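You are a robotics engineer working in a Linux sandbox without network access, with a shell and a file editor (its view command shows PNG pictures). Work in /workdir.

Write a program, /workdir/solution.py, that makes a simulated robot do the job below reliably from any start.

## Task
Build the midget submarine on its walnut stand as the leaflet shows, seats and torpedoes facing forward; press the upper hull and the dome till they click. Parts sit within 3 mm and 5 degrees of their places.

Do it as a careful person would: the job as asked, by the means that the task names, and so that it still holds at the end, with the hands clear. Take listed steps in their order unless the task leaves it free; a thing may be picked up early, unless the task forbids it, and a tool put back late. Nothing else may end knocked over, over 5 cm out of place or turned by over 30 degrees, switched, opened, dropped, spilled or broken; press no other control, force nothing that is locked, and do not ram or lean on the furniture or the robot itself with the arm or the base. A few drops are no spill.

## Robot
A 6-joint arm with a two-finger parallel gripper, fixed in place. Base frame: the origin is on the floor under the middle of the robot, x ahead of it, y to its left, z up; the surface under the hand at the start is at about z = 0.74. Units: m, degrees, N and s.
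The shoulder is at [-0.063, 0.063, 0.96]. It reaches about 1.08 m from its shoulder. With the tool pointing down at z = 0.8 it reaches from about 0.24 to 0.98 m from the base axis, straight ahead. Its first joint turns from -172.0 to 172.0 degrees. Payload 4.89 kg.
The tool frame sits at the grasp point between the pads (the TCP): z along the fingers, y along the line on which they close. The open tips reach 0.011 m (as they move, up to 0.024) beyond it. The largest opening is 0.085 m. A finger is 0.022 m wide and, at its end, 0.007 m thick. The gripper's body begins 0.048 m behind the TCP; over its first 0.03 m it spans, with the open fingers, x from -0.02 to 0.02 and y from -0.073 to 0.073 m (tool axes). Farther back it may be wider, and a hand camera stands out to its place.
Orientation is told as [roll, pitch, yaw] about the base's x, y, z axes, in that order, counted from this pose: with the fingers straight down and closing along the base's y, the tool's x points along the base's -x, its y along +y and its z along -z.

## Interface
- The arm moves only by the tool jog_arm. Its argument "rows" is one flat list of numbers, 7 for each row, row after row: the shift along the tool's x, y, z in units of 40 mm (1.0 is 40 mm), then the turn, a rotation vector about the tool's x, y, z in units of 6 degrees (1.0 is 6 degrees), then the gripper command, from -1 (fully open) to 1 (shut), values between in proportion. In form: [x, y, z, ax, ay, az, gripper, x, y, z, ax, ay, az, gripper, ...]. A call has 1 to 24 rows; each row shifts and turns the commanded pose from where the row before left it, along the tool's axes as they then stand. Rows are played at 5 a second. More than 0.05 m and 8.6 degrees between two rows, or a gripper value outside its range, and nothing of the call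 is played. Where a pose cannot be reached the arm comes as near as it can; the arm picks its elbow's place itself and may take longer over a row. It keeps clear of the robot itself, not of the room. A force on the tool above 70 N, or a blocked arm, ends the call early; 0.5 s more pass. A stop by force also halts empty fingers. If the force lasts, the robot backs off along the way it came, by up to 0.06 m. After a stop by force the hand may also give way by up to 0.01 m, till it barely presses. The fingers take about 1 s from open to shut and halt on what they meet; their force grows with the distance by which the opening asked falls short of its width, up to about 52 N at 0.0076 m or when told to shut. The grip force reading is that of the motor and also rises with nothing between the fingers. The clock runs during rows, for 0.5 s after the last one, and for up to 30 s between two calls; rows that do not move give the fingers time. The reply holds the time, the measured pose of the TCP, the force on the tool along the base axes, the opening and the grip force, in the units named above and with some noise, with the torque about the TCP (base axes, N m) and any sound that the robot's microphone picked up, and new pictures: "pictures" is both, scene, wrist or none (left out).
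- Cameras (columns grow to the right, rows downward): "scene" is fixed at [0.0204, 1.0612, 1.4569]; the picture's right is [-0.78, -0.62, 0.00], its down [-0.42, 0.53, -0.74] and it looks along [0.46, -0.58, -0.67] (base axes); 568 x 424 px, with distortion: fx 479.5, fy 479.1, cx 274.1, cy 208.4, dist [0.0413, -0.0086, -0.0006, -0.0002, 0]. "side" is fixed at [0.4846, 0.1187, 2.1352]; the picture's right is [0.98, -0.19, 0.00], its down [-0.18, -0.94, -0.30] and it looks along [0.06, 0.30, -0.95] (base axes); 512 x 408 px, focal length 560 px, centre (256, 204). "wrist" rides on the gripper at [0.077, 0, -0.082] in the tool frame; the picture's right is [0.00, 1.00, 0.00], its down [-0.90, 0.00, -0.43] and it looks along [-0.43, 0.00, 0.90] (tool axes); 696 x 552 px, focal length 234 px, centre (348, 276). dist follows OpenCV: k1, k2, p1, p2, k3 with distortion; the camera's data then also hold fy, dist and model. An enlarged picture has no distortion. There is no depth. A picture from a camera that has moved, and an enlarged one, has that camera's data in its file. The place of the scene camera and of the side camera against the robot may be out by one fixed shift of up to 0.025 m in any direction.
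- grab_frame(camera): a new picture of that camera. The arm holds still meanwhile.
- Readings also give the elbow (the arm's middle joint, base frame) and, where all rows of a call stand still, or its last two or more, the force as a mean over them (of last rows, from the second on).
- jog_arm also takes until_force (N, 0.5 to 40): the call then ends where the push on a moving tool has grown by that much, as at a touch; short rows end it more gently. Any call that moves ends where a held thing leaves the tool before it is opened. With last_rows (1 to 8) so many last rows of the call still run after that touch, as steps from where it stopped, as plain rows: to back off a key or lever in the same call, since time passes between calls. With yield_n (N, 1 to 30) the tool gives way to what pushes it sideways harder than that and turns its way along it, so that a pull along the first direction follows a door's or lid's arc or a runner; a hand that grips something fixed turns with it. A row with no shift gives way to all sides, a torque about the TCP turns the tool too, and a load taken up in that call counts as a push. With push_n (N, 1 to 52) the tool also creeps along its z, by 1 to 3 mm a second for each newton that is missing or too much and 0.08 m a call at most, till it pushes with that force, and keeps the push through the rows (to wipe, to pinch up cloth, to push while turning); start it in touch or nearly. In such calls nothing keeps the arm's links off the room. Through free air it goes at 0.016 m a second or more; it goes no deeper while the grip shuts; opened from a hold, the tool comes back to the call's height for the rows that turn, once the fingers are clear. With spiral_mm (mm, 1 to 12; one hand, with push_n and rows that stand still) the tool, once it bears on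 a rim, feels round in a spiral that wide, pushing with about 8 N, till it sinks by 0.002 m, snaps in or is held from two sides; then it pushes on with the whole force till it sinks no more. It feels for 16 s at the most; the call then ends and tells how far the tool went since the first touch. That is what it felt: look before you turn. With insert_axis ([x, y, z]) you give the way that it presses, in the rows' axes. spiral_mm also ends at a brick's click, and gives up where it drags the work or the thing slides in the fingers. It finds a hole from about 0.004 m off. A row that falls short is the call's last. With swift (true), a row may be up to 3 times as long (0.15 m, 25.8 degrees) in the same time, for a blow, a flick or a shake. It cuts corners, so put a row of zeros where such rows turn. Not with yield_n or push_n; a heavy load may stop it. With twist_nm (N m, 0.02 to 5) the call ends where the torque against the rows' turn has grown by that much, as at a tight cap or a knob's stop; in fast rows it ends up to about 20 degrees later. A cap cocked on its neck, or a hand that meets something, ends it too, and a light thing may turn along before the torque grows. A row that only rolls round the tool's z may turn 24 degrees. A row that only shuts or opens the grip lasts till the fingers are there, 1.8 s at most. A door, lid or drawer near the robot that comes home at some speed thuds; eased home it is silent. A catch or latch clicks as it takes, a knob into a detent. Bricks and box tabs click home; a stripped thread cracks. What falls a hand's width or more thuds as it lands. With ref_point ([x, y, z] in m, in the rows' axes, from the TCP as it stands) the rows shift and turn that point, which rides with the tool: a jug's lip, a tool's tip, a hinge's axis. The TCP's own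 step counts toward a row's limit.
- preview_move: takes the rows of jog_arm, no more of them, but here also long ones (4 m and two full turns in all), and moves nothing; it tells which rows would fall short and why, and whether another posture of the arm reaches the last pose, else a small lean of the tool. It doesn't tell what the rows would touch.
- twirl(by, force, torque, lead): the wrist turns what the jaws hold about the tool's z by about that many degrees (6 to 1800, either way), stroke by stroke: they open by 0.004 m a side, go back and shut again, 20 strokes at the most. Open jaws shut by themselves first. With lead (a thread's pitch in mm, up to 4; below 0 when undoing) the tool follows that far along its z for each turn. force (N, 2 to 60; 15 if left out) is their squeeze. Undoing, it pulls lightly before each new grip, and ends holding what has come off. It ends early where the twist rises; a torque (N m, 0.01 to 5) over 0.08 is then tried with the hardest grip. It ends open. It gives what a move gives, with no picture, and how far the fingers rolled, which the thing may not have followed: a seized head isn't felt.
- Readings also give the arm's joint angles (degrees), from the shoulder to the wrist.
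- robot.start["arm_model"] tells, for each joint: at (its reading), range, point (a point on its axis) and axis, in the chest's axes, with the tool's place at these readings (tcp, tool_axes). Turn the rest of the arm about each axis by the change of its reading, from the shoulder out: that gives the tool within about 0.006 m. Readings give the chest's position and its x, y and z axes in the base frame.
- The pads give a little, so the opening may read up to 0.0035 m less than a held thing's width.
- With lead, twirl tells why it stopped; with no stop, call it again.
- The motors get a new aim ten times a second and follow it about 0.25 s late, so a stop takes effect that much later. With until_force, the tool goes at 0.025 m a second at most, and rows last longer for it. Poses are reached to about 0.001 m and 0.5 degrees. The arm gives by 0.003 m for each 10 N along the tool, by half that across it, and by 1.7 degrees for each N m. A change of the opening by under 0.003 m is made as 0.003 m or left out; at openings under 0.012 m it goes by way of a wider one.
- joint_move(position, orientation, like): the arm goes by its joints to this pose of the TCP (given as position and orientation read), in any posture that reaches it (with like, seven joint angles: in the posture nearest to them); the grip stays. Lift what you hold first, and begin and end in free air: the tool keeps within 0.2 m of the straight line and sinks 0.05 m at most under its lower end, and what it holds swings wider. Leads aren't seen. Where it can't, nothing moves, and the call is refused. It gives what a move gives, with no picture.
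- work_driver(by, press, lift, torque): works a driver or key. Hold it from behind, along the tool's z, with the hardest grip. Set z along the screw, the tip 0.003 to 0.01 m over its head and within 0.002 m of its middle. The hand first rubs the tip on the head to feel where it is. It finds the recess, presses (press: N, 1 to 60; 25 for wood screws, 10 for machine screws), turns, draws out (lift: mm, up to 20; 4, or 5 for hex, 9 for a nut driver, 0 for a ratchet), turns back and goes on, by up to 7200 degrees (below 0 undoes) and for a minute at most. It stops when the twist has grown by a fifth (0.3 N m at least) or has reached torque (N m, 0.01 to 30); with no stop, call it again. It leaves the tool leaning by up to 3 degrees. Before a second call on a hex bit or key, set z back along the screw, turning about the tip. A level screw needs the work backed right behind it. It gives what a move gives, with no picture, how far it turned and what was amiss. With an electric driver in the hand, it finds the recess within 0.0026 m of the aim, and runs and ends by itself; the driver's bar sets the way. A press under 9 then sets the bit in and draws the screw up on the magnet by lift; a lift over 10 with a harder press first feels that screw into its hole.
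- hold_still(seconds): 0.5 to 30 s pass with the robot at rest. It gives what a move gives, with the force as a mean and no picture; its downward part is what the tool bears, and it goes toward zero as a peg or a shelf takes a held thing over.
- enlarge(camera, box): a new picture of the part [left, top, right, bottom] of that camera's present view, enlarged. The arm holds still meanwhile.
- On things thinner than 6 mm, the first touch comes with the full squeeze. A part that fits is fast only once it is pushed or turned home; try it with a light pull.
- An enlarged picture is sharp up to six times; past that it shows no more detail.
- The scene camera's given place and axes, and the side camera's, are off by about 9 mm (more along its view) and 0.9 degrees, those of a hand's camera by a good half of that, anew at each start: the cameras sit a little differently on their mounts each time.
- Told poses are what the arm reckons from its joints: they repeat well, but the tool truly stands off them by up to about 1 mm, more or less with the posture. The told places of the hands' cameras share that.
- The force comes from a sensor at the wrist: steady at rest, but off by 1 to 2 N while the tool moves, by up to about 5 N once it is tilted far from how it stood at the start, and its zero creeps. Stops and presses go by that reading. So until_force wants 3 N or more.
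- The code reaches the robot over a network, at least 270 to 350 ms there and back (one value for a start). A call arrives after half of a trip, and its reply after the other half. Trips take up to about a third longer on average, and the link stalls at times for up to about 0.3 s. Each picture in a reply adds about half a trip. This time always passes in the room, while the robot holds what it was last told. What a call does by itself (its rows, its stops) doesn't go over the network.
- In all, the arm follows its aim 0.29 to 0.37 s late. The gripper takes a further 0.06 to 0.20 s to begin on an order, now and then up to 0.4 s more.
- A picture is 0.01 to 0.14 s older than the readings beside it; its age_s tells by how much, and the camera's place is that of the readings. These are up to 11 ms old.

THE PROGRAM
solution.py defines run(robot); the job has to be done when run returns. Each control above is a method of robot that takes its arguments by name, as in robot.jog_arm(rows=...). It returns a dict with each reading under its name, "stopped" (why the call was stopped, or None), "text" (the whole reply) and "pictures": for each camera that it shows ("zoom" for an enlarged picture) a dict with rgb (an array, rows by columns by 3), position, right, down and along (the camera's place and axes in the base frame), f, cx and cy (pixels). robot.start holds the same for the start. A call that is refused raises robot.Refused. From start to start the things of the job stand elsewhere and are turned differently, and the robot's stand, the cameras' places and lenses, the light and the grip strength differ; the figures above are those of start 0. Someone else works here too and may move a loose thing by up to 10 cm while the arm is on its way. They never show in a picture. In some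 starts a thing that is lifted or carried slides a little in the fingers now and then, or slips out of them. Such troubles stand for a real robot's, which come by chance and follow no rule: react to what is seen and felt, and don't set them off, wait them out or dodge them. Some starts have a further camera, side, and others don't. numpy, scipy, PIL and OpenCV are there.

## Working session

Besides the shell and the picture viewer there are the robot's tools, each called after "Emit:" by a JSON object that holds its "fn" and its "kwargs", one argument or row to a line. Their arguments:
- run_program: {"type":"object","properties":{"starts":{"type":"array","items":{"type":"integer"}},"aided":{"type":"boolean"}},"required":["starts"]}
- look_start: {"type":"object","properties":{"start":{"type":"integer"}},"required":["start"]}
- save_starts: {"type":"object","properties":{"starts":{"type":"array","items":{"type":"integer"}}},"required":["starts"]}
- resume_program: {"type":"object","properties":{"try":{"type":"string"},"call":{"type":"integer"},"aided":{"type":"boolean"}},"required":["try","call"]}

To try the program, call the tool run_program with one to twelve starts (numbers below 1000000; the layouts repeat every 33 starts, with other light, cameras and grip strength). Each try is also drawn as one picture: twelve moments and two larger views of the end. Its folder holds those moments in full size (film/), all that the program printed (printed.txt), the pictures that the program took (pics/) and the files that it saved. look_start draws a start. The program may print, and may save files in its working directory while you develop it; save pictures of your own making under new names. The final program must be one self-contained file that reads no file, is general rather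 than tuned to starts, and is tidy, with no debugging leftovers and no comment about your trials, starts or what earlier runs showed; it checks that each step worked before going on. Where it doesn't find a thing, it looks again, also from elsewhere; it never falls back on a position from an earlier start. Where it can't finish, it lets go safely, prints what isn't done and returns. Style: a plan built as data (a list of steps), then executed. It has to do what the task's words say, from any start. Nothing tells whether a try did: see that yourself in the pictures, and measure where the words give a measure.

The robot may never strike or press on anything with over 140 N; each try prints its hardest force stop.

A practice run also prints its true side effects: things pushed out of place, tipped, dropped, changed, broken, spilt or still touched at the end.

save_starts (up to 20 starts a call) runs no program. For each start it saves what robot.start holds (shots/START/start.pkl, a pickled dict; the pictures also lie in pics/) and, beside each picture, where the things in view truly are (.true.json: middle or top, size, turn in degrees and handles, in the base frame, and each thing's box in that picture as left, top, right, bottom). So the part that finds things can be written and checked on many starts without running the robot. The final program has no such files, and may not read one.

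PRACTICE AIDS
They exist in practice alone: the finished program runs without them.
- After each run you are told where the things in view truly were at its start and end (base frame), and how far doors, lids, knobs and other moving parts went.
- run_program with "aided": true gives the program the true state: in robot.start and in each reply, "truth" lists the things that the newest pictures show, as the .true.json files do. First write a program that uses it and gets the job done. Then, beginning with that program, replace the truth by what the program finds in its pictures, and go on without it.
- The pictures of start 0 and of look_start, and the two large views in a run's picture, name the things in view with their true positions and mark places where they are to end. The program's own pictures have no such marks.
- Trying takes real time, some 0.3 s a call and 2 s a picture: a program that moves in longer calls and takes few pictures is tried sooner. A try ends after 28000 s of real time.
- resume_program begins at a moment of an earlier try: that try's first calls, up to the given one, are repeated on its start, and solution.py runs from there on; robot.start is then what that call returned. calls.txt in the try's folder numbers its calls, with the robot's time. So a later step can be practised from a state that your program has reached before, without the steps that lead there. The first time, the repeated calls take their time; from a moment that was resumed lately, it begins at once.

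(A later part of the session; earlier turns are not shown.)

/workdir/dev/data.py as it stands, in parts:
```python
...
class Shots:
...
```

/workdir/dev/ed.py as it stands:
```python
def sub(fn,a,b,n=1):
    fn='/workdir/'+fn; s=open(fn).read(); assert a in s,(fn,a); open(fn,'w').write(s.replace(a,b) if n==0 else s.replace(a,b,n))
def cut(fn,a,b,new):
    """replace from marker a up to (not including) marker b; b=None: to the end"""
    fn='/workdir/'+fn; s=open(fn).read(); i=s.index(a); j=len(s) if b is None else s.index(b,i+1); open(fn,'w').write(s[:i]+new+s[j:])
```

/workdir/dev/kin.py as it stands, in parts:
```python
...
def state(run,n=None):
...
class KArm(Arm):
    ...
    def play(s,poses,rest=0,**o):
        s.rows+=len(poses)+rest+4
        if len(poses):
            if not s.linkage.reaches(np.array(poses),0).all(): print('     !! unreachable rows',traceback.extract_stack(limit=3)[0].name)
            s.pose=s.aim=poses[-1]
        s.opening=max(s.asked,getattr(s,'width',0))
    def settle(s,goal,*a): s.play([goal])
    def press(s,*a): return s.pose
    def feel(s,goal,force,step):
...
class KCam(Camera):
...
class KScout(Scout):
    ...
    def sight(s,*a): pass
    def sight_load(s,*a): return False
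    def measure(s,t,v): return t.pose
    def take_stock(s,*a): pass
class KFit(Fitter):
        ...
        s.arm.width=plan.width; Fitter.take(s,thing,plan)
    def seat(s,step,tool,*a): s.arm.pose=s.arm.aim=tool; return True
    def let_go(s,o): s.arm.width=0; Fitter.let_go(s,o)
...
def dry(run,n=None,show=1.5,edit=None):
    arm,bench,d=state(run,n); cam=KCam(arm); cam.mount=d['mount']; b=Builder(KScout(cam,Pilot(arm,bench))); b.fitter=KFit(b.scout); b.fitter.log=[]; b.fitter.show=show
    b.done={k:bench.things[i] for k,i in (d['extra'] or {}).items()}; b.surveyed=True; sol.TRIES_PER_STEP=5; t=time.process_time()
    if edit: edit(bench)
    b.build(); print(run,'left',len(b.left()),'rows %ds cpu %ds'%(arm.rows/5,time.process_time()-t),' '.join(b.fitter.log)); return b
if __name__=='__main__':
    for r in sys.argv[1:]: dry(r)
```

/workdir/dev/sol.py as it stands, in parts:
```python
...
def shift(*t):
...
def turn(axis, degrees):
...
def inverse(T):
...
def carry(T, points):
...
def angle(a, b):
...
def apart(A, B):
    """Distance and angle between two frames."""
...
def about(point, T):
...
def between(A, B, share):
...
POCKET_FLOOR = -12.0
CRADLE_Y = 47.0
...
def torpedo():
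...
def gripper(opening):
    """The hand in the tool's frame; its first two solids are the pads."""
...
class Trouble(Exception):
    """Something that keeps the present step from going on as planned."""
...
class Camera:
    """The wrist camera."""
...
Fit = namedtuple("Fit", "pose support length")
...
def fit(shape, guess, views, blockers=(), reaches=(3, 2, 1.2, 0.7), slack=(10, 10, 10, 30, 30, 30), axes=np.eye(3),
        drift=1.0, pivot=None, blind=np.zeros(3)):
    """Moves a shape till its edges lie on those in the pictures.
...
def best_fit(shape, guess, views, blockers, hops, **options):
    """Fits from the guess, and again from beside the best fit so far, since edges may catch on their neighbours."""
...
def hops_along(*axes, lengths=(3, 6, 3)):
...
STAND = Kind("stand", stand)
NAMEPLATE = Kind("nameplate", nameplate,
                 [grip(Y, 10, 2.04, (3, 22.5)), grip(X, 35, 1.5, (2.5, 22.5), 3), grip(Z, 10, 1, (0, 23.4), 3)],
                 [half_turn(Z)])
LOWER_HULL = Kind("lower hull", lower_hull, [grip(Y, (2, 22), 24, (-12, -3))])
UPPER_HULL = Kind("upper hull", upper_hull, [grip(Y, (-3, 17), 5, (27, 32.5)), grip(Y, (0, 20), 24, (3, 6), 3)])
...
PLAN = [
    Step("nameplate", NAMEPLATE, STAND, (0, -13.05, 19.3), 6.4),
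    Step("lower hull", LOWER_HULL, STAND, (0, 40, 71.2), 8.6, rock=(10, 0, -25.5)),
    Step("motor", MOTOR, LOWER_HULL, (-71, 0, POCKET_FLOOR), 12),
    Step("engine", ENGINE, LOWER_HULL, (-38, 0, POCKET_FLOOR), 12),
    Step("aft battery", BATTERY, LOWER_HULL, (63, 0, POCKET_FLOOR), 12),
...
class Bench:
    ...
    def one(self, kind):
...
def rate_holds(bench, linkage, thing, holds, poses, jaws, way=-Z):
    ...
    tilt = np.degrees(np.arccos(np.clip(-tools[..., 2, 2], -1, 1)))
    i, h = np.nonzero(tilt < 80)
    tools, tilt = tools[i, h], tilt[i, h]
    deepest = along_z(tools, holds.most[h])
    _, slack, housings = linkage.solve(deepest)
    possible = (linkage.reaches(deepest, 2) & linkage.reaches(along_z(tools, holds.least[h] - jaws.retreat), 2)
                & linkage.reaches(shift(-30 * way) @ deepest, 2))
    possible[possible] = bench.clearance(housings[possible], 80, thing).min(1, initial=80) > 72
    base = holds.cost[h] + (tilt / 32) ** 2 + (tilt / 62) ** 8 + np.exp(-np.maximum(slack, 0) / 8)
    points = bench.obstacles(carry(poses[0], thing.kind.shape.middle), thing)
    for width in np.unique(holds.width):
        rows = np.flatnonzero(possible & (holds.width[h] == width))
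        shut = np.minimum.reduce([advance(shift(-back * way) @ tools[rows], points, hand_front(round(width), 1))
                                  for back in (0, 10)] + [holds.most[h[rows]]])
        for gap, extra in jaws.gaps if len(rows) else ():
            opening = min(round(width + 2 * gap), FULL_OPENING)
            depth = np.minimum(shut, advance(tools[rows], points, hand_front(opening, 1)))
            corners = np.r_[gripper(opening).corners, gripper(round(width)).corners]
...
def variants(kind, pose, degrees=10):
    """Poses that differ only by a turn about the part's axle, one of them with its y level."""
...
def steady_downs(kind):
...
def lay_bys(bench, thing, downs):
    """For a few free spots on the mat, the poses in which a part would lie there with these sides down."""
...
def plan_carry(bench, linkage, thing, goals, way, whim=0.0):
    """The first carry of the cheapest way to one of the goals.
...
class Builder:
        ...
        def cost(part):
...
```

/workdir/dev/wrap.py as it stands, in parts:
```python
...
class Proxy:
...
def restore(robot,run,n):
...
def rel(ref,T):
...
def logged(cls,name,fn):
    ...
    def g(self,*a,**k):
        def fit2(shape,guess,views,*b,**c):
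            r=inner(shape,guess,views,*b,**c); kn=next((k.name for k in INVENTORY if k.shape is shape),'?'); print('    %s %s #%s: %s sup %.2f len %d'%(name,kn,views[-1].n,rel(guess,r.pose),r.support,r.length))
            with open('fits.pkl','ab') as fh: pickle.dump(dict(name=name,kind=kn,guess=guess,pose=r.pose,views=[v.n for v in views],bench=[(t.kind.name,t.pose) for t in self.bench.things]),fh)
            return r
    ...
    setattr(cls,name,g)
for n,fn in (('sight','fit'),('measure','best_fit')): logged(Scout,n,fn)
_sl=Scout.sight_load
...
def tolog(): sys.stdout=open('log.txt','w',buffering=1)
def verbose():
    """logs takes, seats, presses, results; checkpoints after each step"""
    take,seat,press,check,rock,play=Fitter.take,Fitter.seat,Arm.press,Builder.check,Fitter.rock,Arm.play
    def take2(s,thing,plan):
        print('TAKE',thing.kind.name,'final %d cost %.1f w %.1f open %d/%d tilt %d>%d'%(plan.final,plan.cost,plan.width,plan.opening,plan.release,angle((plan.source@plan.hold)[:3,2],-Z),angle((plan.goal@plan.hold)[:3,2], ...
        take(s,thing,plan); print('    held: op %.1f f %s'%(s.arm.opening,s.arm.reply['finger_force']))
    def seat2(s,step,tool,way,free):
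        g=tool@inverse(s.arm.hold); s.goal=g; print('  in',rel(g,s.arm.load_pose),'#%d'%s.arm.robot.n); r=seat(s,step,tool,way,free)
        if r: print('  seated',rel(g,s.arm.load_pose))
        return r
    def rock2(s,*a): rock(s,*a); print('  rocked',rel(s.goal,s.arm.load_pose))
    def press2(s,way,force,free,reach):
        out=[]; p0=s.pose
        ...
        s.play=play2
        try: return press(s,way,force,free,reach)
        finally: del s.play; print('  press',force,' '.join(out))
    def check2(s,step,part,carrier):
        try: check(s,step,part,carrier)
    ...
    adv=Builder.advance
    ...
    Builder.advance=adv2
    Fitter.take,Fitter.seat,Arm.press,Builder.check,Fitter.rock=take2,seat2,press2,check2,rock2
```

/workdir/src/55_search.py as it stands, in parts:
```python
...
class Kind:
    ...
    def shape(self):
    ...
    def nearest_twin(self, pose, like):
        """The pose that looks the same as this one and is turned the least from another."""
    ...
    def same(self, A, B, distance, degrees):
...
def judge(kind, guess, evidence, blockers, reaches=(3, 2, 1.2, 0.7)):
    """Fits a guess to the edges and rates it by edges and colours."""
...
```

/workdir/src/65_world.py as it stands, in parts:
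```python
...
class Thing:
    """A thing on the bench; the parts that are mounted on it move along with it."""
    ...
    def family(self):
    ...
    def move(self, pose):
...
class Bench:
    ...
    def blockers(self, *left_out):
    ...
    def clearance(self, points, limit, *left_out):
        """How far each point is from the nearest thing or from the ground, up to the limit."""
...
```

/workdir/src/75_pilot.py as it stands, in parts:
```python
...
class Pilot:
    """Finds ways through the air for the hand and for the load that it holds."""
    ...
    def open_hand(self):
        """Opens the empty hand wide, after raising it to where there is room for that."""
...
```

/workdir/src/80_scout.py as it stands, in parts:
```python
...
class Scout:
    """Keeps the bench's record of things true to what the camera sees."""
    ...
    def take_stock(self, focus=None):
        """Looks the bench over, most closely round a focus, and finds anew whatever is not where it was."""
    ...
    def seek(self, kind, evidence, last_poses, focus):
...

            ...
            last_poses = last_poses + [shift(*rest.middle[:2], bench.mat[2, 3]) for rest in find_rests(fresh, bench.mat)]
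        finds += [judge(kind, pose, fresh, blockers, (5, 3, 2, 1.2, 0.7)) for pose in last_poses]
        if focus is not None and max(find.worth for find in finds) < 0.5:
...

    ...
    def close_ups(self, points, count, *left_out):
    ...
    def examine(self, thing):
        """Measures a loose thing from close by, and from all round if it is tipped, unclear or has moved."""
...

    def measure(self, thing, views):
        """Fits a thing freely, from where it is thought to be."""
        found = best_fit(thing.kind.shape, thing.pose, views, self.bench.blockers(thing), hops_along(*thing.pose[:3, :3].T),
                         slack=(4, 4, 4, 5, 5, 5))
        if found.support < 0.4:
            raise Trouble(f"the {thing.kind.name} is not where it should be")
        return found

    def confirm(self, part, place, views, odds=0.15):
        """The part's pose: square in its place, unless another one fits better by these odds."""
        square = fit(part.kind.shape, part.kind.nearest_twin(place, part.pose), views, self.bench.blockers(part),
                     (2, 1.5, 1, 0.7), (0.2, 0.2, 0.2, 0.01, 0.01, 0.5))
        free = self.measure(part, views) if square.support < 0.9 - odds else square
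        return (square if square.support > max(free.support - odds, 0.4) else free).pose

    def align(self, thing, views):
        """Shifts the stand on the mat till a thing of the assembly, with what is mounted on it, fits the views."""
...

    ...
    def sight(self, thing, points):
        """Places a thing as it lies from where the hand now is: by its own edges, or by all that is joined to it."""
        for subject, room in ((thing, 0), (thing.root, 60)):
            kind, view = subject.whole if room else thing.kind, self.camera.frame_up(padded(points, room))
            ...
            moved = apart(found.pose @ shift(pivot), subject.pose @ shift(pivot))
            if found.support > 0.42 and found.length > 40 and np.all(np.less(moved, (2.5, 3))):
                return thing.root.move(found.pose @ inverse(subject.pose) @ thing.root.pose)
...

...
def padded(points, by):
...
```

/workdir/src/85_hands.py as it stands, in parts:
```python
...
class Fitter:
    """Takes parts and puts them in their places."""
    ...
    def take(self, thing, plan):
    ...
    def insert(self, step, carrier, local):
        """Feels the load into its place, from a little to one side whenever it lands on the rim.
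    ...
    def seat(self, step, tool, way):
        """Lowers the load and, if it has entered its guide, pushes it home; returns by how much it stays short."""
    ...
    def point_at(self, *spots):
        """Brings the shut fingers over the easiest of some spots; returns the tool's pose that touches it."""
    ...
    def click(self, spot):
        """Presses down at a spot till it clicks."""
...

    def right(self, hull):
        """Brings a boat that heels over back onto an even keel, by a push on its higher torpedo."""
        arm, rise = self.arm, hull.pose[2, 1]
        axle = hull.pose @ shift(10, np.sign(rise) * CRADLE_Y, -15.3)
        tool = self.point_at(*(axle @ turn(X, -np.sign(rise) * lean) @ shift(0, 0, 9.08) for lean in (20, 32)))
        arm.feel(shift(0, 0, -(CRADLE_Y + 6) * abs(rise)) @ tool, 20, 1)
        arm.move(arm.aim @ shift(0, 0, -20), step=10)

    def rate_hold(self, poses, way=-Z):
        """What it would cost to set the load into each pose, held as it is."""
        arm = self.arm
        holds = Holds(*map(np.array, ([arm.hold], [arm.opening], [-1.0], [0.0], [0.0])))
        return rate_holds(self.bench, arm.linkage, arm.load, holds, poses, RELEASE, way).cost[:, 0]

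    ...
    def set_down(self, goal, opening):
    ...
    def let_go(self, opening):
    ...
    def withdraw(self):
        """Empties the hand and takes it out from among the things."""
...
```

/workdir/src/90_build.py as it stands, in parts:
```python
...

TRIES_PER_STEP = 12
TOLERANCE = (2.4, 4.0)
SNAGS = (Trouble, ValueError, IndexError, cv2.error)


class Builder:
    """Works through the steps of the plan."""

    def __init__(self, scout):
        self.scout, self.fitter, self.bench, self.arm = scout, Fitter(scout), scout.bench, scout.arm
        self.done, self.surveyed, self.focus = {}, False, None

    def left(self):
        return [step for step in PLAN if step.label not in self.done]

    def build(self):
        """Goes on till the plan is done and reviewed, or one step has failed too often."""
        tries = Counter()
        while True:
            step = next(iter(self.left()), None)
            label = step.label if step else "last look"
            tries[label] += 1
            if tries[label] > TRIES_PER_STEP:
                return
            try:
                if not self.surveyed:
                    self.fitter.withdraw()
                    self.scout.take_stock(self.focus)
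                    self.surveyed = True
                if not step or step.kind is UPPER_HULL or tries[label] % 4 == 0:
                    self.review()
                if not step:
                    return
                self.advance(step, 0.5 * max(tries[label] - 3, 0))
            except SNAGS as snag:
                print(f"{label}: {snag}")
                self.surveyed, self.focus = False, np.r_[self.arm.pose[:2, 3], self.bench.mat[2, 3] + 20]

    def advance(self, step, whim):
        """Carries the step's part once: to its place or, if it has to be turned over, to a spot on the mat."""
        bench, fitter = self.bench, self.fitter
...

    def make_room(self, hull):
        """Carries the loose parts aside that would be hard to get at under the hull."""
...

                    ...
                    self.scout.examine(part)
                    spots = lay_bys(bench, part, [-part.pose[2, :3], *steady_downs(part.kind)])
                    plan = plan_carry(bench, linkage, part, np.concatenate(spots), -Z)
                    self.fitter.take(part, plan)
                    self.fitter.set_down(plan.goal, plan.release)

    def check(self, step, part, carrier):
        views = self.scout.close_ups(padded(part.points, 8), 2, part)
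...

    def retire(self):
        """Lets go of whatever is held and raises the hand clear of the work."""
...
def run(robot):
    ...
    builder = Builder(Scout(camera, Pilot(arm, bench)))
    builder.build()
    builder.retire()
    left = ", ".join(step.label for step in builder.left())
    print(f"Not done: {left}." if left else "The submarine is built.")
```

```bash
cd /workdir/dev; python - <<'E'
from ed import *
cut('src/80_scout.py','    def measure(self','    def align(','''    def measure(self, thing, views):
        """Fits a thing freely, from where it is thought to be."""
        return best_fit(thing.kind.shape, thing.pose, views, self.bench.blockers(*thing.family[:1]),
                        hops_along(*thing.pose[:3, :3].T), slack=(4, 4, 4, 5, 5, 5))

    def confirm(self, part, place, views):
        """A part's fit: square in its place, unless it clearly lies otherwise. The boat as a whole may heel."""
        square = fit(part.kind.shape, part.kind.nearest_twin(place, part.pose), views, self.bench.blockers(part),
                     (2, 1.5, 1, 0.7), (0.2, 0.2, 0.2, 0.01, 0.01, 0.5))
        odds = -1 if part.kind is LOWER_HULL else 0.15
        free = self.measure(part, views) if square.support < 0.9 - odds else square
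        return square if square.support > free.support - odds else free

''')
sub('src/80_scout.py','self.bench.blockers(*thing.family[:1])','self.bench.blockers(thing)')
sub('src/80_scout.py','''        finds += [judge(kind, pose, fresh''','''        places = [carrier.pose @ shift(step.place) for step in PLAN if step.kind is kind and (carrier := bench.one(step.carrier))]
        if stand and not any(thing.kind is kind for thing in bench.things):
            last_poses = last_poses + places
        finds += [judge(kind, pose, fresh''')
cut('src/85_hands.py','    def right(self','    def rate_hold(','''    def right(self, hull):
        """Brings a boat that heels over back onto an even keel, by a push on its higher cradle or torpedo."""
        arm, rise = self.arm, hull.pose[2, 1]
        side = np.sign(rise)
        laden = any(side * carry(inverse(hull.pose), rider.middle)[1] > 40 for rider in hull.riders)
        x, y, radius = (10, CRADLE_Y, 9.08) if laden else (60, CRADLE_Y + 11, 1.5)
        axle = hull.pose @ shift(x, side * y, -15.3)
        tool = self.point_at(*(axle @ turn(X, -side * lean) @ shift(0, 0, radius) for lean in (20, 32)))
        arm.feel(shift(0, 0, -(y + 6) * abs(rise)) @ tool, 20, 1)
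        arm.move(arm.aim @ shift(0, 0, -20), step=10)

''')
cut('src/90_build.py','TRIES_PER_STEP = ','    def make_room(','''TRIES_PER_STEP = 12
TOLERANCE = (2.4, 4.0)
MOST_HEEL = 1.5
SNAGS = (Trouble, ValueError, IndexError, cv2.error)


class Builder:
    """Works through the steps of the plan."""

    def __init__(self, scout):
        self.scout, self.fitter, self.bench, self.arm = scout, Fitter(scout), scout.bench, scout.arm
        self.done, self.clicks_before, self.tries = {}, {}, Counter()
        self.surveyed, self.focus = False, None

    def left(self):
        return [step for step in PLAN if step.label not in self.done]

    def silent(self, step):
        """Whether the step's click is still to be heard."""
        return bool(step.click) and self.arm.clicks == self.clicks_before.setdefault(step.label, self.arm.clicks)

    def build(self):
        """Goes on till the plan is done and reviewed, or one step has failed too often; returns what is not done."""
        while True:
            step = next(iter(self.left()), None)
            label = step.label if step else "last look"
            self.tries[label] += 1
            if self.tries[label] > TRIES_PER_STEP:
                return [step.label for step in self.left()] or [label]
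            try:
                if not self.surveyed:
                    self.fitter.withdraw()
                    self.scout.take_stock(self.focus)
                    self.surveyed = True
                if not step or step.kind is UPPER_HULL or self.tries[label] % 4 == 0:
                    self.review()
                if not step:
                    return [f"the click of the {step.label}" for step in PLAN if self.silent(step)]
                self.advance(step)
            except SNAGS as snag:
                print(f"{label}: {snag}")
                self.surveyed, self.focus = False, np.r_[self.arm.pose[:2, 3], self.bench.mat[2, 3] + 20]

    def advance(self, step):
        """Carries the step's part once: to its place or, if it has to be turned over, to a spot on the mat."""
        bench, fitter = self.bench, self.fitter
        carrier = bench.one(step.carrier)
        loose = [thing for thing in bench.things if thing.kind is step.kind and not thing.carrier]
        if not carrier or not loose:
            raise Trouble(f"the {(step.kind if carrier else step.carrier).name} is not in sight")
        place = carrier.pose @ shift(step.place)
        if step.kind is LOWER_HULL:
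            self.make_room(Thing(LOWER_HULL, place))
        part = min(loose, key=lambda thing: apart(thing.pose, place)[0])
        if not step.kind.same(part.pose, place, 6, 10) or not self.check(step, part, carrier):
            self.scout.examine(part)
            self.clicks_before[step.label] = self.arm.clicks
            goals = np.array([goal for twin in step.kind.twins for goal in variants(step.kind, place @ twin, 2.5)])
            whim = 0.5 * max(self.tries[step.label] - 3, 0)
            plan = plan_carry(bench, self.arm.linkage, part, goals, place[:3, :3] @ step.way, whim)
            local = inverse(carrier.pose) @ plan.goal
            fitter.take(part, plan)
            if not plan.final:
                return fitter.set_down(plan.goal, plan.release)
            fitter.insert(step, carrier, local)
            fitter.let_go(plan.release)
        if self.silent(step):
            fitter.click(carrier.pose @ shift(step.place) @ shift(step.click))
            self.tries[step.label, "press"] += 1
        if not self.check(step, part, carrier):
            raise Trouble("it does not sit in its place")
        if self.silent(step) and self.tries[step.label, "press"] < 3:
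            raise Trouble("it has not clicked")
        part.carrier, self.done[step.label] = carrier, part
        carrier.riders.append(part)

''')
cut('src/90_build.py','    def check(self','    def retire(','''    def sits(self, step, part, carrier, views):
        """Whether the views show the part in its place."""
        place = carrier.pose @ shift(step.place)
        found = self.scout.confirm(part, place, views)
        if found.support > 0.4 and found.length > 25:
            part.move(found.pose)
            return step.kind.same(part.pose, place, *TOLERANCE)
        return False

    def check(self, step, part, carrier):
        """Whether a close look shows the part in its place."""
        views = self.scout.close_ups(padded(part.points, 8), 2, *part.family)
        self.scout.align(carrier, views)
        return self.sits(step, part, carrier, views)

    def review(self):
        """Looks over all that is mounted: rights the boat if it heels, and takes up anew what has left its place."""
        scout, stand, hull = self.scout, self.bench.one(STAND), self.done.get(LOWER_HULL.name)
        if not hull:
            return
        for _ in range(4):
            views = scout.close_ups(np.concatenate([thing.points for thing in stand.family]), 4, *stand.family)
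            hull.move(scout.measure(hull, views).pose)
            if abs(90 - angle(hull.pose[:3, 1], Z)) < MOST_HEEL or self.tries["righting"] > 5:
                break
            self.tries["righting"] += 1
            self.fitter.right(hull)
        shut_in = [step for step in PLAN if step.place[2] == POCKET_FLOOR and UPPER_HULL.name in self.done]
        for step in PLAN:
            part = self.done.get(step.label)
            if part and step.kind not in (LOWER_HULL, UPPER_HULL) and step not in shut_in:
                pose = part.pose
                in_place = self.sits(step, part, part.carrier, views)
                part.move(pose)
                if not in_place and not self.check(step, part, part.carrier):
                    self.undo(part)
                    raise Trouble(f"the {step.label} has left its place")

    def undo(self, part):
        """Counts a part, and all that was mounted on it, as loose again."""
        part.carrier.riders.remove(part)
        for thing in part.family:
            self.done = {label: other for label, other in self.done.items() if other is not thing}
            thing.carrier, thing.riders = None, []

''')
sub('src/90_build.py','''    builder.build()
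    builder.retire()
    left = ", ".join(step.label for step in builder.left())
    print(f"Not done: {left}." if left else "The submarine is built.")''','''    left = builder.build()
    builder.retire()
    print(f"Not done: {', '.join(left)}." if left else "The submarine is built.")''')
sub('src/90_build.py',"shut_in = [step for step","shut_in = [step.label for step")
sub('src/90_build.py',"and step not in shut_in","and step.label not in shut_in")
# dev wrappers
sub('dev/wrap.py',"for n,fn in (('sight','fit'),('measure','best_fit')): logged(Scout,n,fn)","for n,fn in (('sight','fit'),('measure','best_fit'),('align','best_fit')): logged(Scout,n,fn)\n"+'''_cf=Scout.confirm
def cf(self,part,place,views):
    f0=sol.fit; out=[]
    def f(*a,**k):
        r=f0(*a,**k)
        if not out: out.append(r); print('    square %s #%s: %s sup %.2f len %d'%(part.kind.name,views[-1].n,rel(a[1],r.pose),r.support,r.length))
        return r
    sol.fit=f
    try: r=_cf(self,part,place,views)
    finally: sol.fit=f0
    with open('fits.pkl','ab') as fh: pickle.dump(dict(name='confirm',kind=part.kind.name,guess=place,pose=r.pose,views=[v.n for v in views],bench=[(t.kind.name,t.pose) for t in self.bench.things]),fh)
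    print('  RESULT',part.kind.name,'square' if r is out[0] else 'FREE',rel(place,part.kind.nearest_twin(r.pose,place)),'%.2f/%d'%(r.support,r.length)); return r
Scout.confirm=cf''')
sub('dev/wrap.py',"if k.shape is shape),'?')","if k.shape is shape),'whole')")
cut('dev/wrap.py',"    def seat2(","    def rock2(",'''    def seat2(s,step,tool,way):
        g=tool@inverse(s.arm.hold); s.goal=g; r=seat(s,step,tool,way); print('  in %.1f'%r,rel(g,s.arm.load_pose),'#%d'%s.arm.robot.n); return r
''')
cut('dev/wrap.py',"    def check2(","    adv=",'''    right=Fitter.right
    def right2(s,hull): print('RIGHTING %.1f'%(90-angle(hull.pose[:3,1],Z))); right(s,hull); print('  force',s.arm.force)
    Fitter.right=right2
''')
sub('dev/wrap.py',"Arm.press,Builder.check,Fitter.rock=take2,seat2,press2,check2,rock2","Arm.press,Fitter.rock=take2,seat2,press2,rock2")
sub('dev/kin.py',"    def measure(s,t,v): return t.pose\n","    def measure(s,t,v): return Fit(t.pose,1,99)\n    def confirm(s,t,p,v): return Fit(t.pose,1,99)\n    def align(s,*a): pass\n")
sub('dev/kin.py',"s.arm.pose=s.arm.aim=tool; return True","s.arm.pose=s.arm.aim=tool; return 0.")
sub('dev/kin.py',"            s.pose=s.aim=poses[-1]\n","""            if getattr(s,'bench',None) and traceback.extract_stack(limit=3)[0].name in('travel','click','right','let_go'): s.audit([s.pose]+list(poses))
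            s.pose=s.aim=poses[-1]
""")
sub('dev/kin.py',"    def settle(s","""    def audit(s,poses):
        P=[between(A,B,k) for A,B in zip(poses,poses[1:]) for k in (.25,.5,.75,1)]; worst=(99,)
        for i,T in enumerate(P):
            op=round(max(s.asked,getattr(s,'width',0)) if s.load or i>16 else s.opening+(s.asked-s.opening)*i/16)
            for t in s.bench.things:
                if np.linalg.norm(t.middle-T[:3,3])<t.kind.shape.radius+150: worst=min(worst,(gripper(op).clearance(carry(inverse(T)@t.pose,t.kind.fine_skin),4).min(),t.kind.name,i,len(P),op))
        if worst[0]<.7: print('     !! close',worst,[f.name for f in traceback.extract_stack(limit=6)[:-2]])
    def settle(s""")
sub('dev/kin.py',"    if edit: edit(bench)\n","    if edit: edit(bench)\n    if os.environ.get('AUDIT'): arm.bench=bench\n")
E
cd ..; ./build.sh; cd dev; (AUDIT=1 OMP_NUM_THREADS=1 python kin.py 027_start13  > /tmp/k0.txt 2>&1 &  AUDIT=1 OMP_NUM_THREADS=1 python kin.py 027_start12 > /tmp/k9.txt 2>&1; wait); cat /tmp/k9.txt /tmp/k0.txt
```

```text
     !! close (np.float64(-3.5000022667090853), 'upper hull', 55, 56, 0) ['advance', 'click', 'click', 'feel']
     !! close (np.float64(-3.5000016764203075), 'upper hull', 0, 16, 0) ['advance', 'click', 'click', 'move']
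     !! close (np.float64(-3.7256771770142376), 'dome', 52, 56, 0) ['advance', 'click', 'click', 'feel']
     !! close (np.float64(-3.3261980872153143), 'dome', 0, 16, 0) ['advance', 'click', 'click', 'move']
027_start12 left 0 rows 731s cpu 48s battery*(13.9 45>44 w25/35) battery(4.8 45>45 w25/35) battery*(9.7 0>0 w25/35) battery(4.8 45>44 w25/35) seat(2.3 14>15 w21/31) seat(2.1 15>14 w21/31) bulkhead(1.9 14>14 w39/49)
     !! close (np.float64(-1.46334414219697), 'air mast', 0, 20, 29) ['set_down', 'let_go', 'let_go', 'move']
     !! close (np.float64(-3.5000033067948326), 'upper hull', 55, 56, 0) ['advance', 'click', 'click', 'feel']
     !! close (np.float64(-3.500002445650347), 'upper hull', 0, 16, 0) ['advance', 'click', 'click', 'move']
     !! close (np.float64(-3.7256762762255704), 'dome', 52, 56, 0) ['advance', 'click', 'click', 'feel']
     !! close (np.float64(-3.326198856445573), 'dome', 0, 16, 0) ['advance', 'click', 'click', 'move']
027_start13 left 0 rows 721s cpu 56s battery*(14.1 45>44 w25/35) battery(4.8 45>45 w25/35)
```

```bash
cd /workdir/dev; python - <<'E'
from ed import *
sub('src/90_build.py','''                    spots = lay_bys(bench, part, [-part.pose[2, :3], *steady_downs(part.kind)])
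                    plan = plan_carry(bench, linkage, part, np.concatenate(spots), -Z)
''','''                    spots = lay_bys(bench, part, [-part.pose[2, :3], *steady_downs(part.kind)])
                    plan = plan_carry(bench, linkage, part, spots[self.tries[LOWER_HULL.name] % len(spots) - 1], -Z)
''')
E
cd ..; ./build.sh; cd dev; cat > t10.py <<'E'
from data import *
import wrap
from kin import state
def scout_at(run,n):
    import os
    cks=sorted(int(f.split('ck')[-1][:-4]) for f in glob.glob(f'/workdir/runs/{run}/ck*.pkl')); arm,bench,d=state(run,max(c for c in cks if c<=n))
    cam=Camera(arm); cam.mount=d['mount']; return Scout(cam,Pilot(arm,bench))
if __name__=='__main__':
  for run,ns in (('027_start13',(615,617)),('027_start27',(87,89)),('027_start1',(942,944)),('027_start4',(717,719))):
    S=Shots(run); sc=scout_at(run,ns[0]+50); views=[S[n] for n in ns]; st=sc.bench.one(STAND); t=time.time()
    sc.align(st,views); p=sc.bench.one(NAMEPLATE); p.pose=st.pose@shift(PLAN[0].place); sc.confirm(p,p.pose,views); print(time.time()-t)
  for run,n,car in (('027_start1',673,LOWER_HULL),('027_start5',623,UPPER_HULL),('027_start23',506,UPPER_HULL),('027_start27',653,UPPER_HULL)):
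    S=Shots(run); sc=scout_at(run,n); v=S[n]; sc.camera.frame_up=lambda *a:v; c=sc.bench.one(car)
    try: sc.sight(c,c.points)
    except Trouble as e: print(e)
E
OMP_NUM_THREADS=1 python t10.py; rm -f fits.pkl; python look.py 027_start1 672 673 
```

```text
    align whole #617: t[ 0.91 -0.6  -0.  ] r[ 0.   -0.    0.14] sup 0.68 len 707
    square nameplate #617: t[-0.26  0.11  0.04] r[-0.   -0.   -0.01] sup 0.86 len 173
  RESULT nameplate square t[-0.26  0.11  0.04] r[-0.   -0.   -0.01] 0.86/173
1.191589593887329
    align whole #89: t[-0.33  0.06 -0.  ] r[-0.    0.   -0.04] sup 0.76 len 658
    square nameplate #89: t[-0.11  0.18  0.04] r[ 0.   -0.    0.22] sup 0.74 len 161
    measure nameplate #89: t[-0.44  0.56 -0.21] r[-0.36  0.18  0.06] sup 0.80 len 190
  RESULT nameplate square t[-0.11  0.18  0.04] r[ 0.   -0.    0.22] 0.74/161
0.7781023979187012
    align whole #944: t[ 0.85  0.45 -0.  ] r[-0.    0.    0.06] sup 0.71 len 797
    square nameplate #944: t[-0.33  0.18  0.33] r[-0.   -0.    0.45] sup 0.72 len 173
    measure nameplate #944: t[-0.6  -1.53  0.02] r[-6.44  0.14  0.51] sup 0.92 len 173
  RESULT nameplate FREE t[-0.6  -1.53  0.02] r[-6.44  0.14  0.51] 0.92/173
1.678140640258789
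    align whole #719: t[ 0.29 -0.39 -0.  ] r[ 0.   -0.    0.04] sup 0.62 len 783
    square nameplate #719: t[0.12 0.43 0.31] r[-0.    0.   -0.04] sup 0.89 len 173
  RESULT nameplate square t[0.12 0.43 0.31] r[-0.    0.   -0.04] 0.89/173
1.1100389957427979
    sight lower hull #673: t[0. 0. 0.] r[0. 0. 0.] sup 0.00 len 0
    sight whole #673: t[ 0.33 -0.22 -0.  ] r[-0.   -0.    0.24] sup 0.27 len 122
the lower hull is not where it was
    sight upper hull #623: t[ 0.2  -0.01  0.  ] r[-0.    0.    0.08] sup 0.24 len 133
    sight whole #623: t[-0.66  0.4   0.  ] r[ 0.   -0.   -0.15] sup 0.49 len 1180
    sight upper hull #506: t[ 0.22 -0.25  0.01] r[-0.  -0.  -0.1] sup 0.28 len 119
    sight whole #506: t[ 0.08 -0.99  0.03] r[0.   0.01 0.22] sup 0.37 len 1037
the upper hull is not where it was
    sight upper hull #653: t[0. 0. 0.] r[0. 0. 0.] sup 0.00 len 0
    sight whole #653: t[-0.09  1.17 -0.01] r[-0.   -0.   -0.11] sup 0.66 len 1464
[672, 673]
```

View /tmp/a.png

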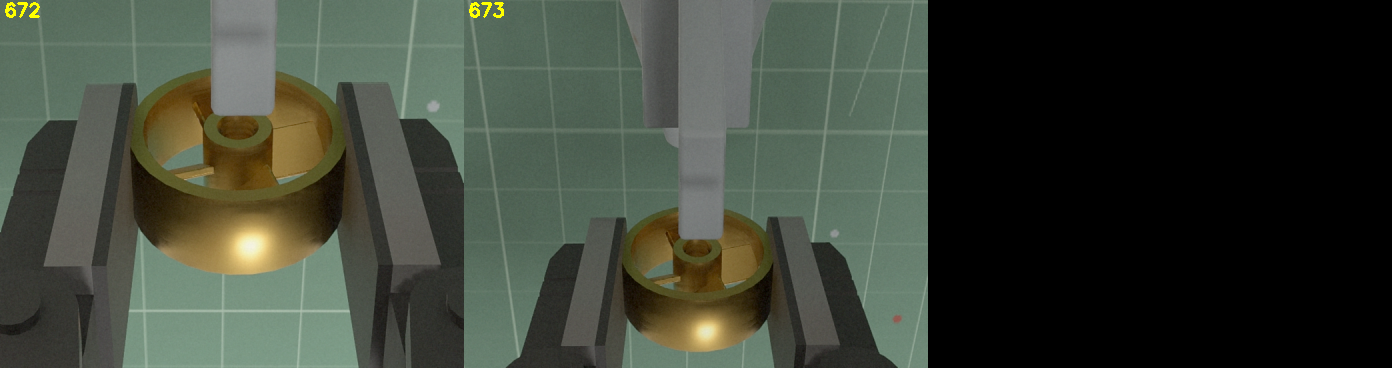

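```bash
cd /workdir/dev; python - <<'E'
from ed import *
sub('src/80_scout.py',"odds = -1 if part.kind is LOWER_HULL else 0.15","odds = -1 if part.kind is LOWER_HULL else 0.22")
sub('src/80_scout.py',"for subject, room in ((thing, 0), (thing.root, 60)):","for subject, room, enough in ((thing, 0, 0.42), (thing.root, 60, 0.34)):")
sub('src/80_scout.py',"found.support > 0.42 and found.length > 40","found.support > enough and found.length > 40")
sub('src/70_holds.py',"""    base = holds.cost[h] + (tilt / 32) ** 2 + (tilt / 62) ** 8 + np.exp(-np.maximum(slack, 0) / 8)
""","""    camera_ahead = np.maximum(tools[:, :2, 0] @ way[:2], 0)
    base = holds.cost[h] + (tilt / 32) ** 2 + (tilt / 62) ** 8 + np.exp(-np.maximum(slack, 0) / 8) + 1.5 * camera_ahead
""")
E
cd ..; ./build.sh; cat > solution.py <<'E'
import sys; sys.path.insert(0,'/workdir/dev')
from wrap import *
RUN,CALL=None,94
def run(robot):
    tolog(); verbose(); sol.TRIES_PER_STEP=6; sol.SNAGS=(Trouble,)
    try:
        if not RUN: return sol.run(Proxy(robot))
        robot,arm,cam,bench,done=restore(robot,RUN,CALL); scout=Scout(cam,Pilot(arm,bench)); scout.n_stock=1
        b=Builder(scout); b.surveyed=True; b.done={k:bench.things[i] for k,i in (done or {}).items()}; b.clicks_before={k:-1 for k in b.done}
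        print('left',b.build()); b.retire()
    except Exception: traceback.print_exc(file=sys.stdout)
E
cd dev; (AUDIT=1 OMP_NUM_THREADS=1 python kin.py 027_start13  > /tmp/k0.txt 2>&1 &  AUDIT=1 OMP_NUM_THREADS=1 python kin.py 027_start27 > /tmp/k9.txt 2>&1; wait); cat /tmp/k9.txt /tmp/k0.txt | grep -v "'click'"
cat > t11.py <<'E'
from kin import *
import sol
arm,bench,d=state('027_start12',722); cam=KCam(arm); cam.mount=d['mount']; sc=KScout(cam,Pilot(arm,bench)); f=Fitter(sc); arm.bench=bench
hull=bench.one(LOWER_HULL); p=hull.pose
for roll in (3.5,-3.5):
    hull.move(p@about((0,0,-34),turn(X,roll))); sc.pilot.open_hand(); f.right(hull); print(rel(hull.pose,arm.pose))
E
python t11.py
```

```text
027_start27 left 0 rows 707s cpu 48s conning tower*(17.6 0>0 w38/48) conning tower(8.9 45>44 w82/85)
027_start13 left 0 rows 721s cpu 49s battery*(14.1 45>44 w25/35) battery(4.8 45>45 w25/35)
Traceback (most recent call last):
  File "/workdir/dev/t11.py", line 6, in <module>
    hull.move(p@about((0,0,-34),turn(X,roll))); sc.pilot.open_hand(); f.right(hull); print(rel(hull.pose,arm.pose))
                                                                      ~~~~~~~^^^^^^
  File "/workdir/dev/sol.py", line 2169, in right
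    tool = self.point_at(*(axle @ turn(X, -side * lean) @ shift(0, 0, radius) for lean in (20, 32)))
  File "/workdir/dev/sol.py", line 2150, in point_at
    self.pilot.travel(over @ tool)
    ~~~~~~~~~~~~~~~~~^^^^^^^^^^^^^
  File "/workdir/dev/sol.py", line 1761, in travel
    raise Trouble("there is no clear way there")
sol.Trouble: there is no clear way there
```

```bash
cd /workdir; ls; ls src dev; wc -l src/*.py; cat solution.py
```

```text
build.sh
dev
pics
runs
shots
solution.py
src
start0
dev:
__pycache__
cal.py
cal9.pkl
col.pkl
colours.py
d_stand.py
data.py
dims.py
ed.py
fitdims.py
kin.py
labels.pkl
lib.py
look.py
m1.py
m2.py
m3.py
m4.py
meas.py
p.sh
show.py
sol.py
t10.py
t11.py
t2.py
t3.py
t4.py
t5.py
t6.py
t7.py
t8.py
t9.py
t_cal.py
t_cal2.py
t_cov.py
t_loc.py
t_loc2.py
t_plan.py
t_search.py
tools.py
tubes.py
v1.py
views9.pkl
wrap.py

src:
00_head.py
10_geom.py
20_kit.py
30_arm.py
40_camera.py
50_fit.py
55_search.py
58_ground.py
60_plan.py
65_world.py
70_holds.py
75_pilot.py
80_scout.py
85_hands.py
90_build.py
    17 src/00_head.py
   264 src/10_geom.py
   189 src/20_kit.py
   182 src/30_arm.py
   198 src/40_camera.py
   106 src/50_fit.py
   277 src/55_search.py
    69 src/58_ground.py
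    78 src/60_plan.py
    93 src/65_world.py
   204 src/70_holds.py
    95 src/75_pilot.py
   270 src/80_scout.py
   179 src/85_hands.py
   163 src/90_build.py
  2384 total
import sys; sys.path.insert(0,'/workdir/dev')
from wrap import *
RUN,CALL=None,94
def run(robot):
    tolog(); verbose(); sol.TRIES_PER_STEP=6; sol.SNAGS=(Trouble,)
    try:
        if not RUN: return sol.run(Proxy(robot))
        robot,arm,cam,bench,done=restore(robot,RUN,CALL); scout=Scout(cam,Pilot(arm,bench)); scout.n_stock=1
        b=Builder(scout); b.surveyed=True; b.done={k:bench.things[i] for k,i in (done or {}).items()}; b.clicks_before={k:-1 for k in b.done}
        print('left',b.build()); b.retire()
    except Exception: traceback.print_exc(file=sys.stdout)
```

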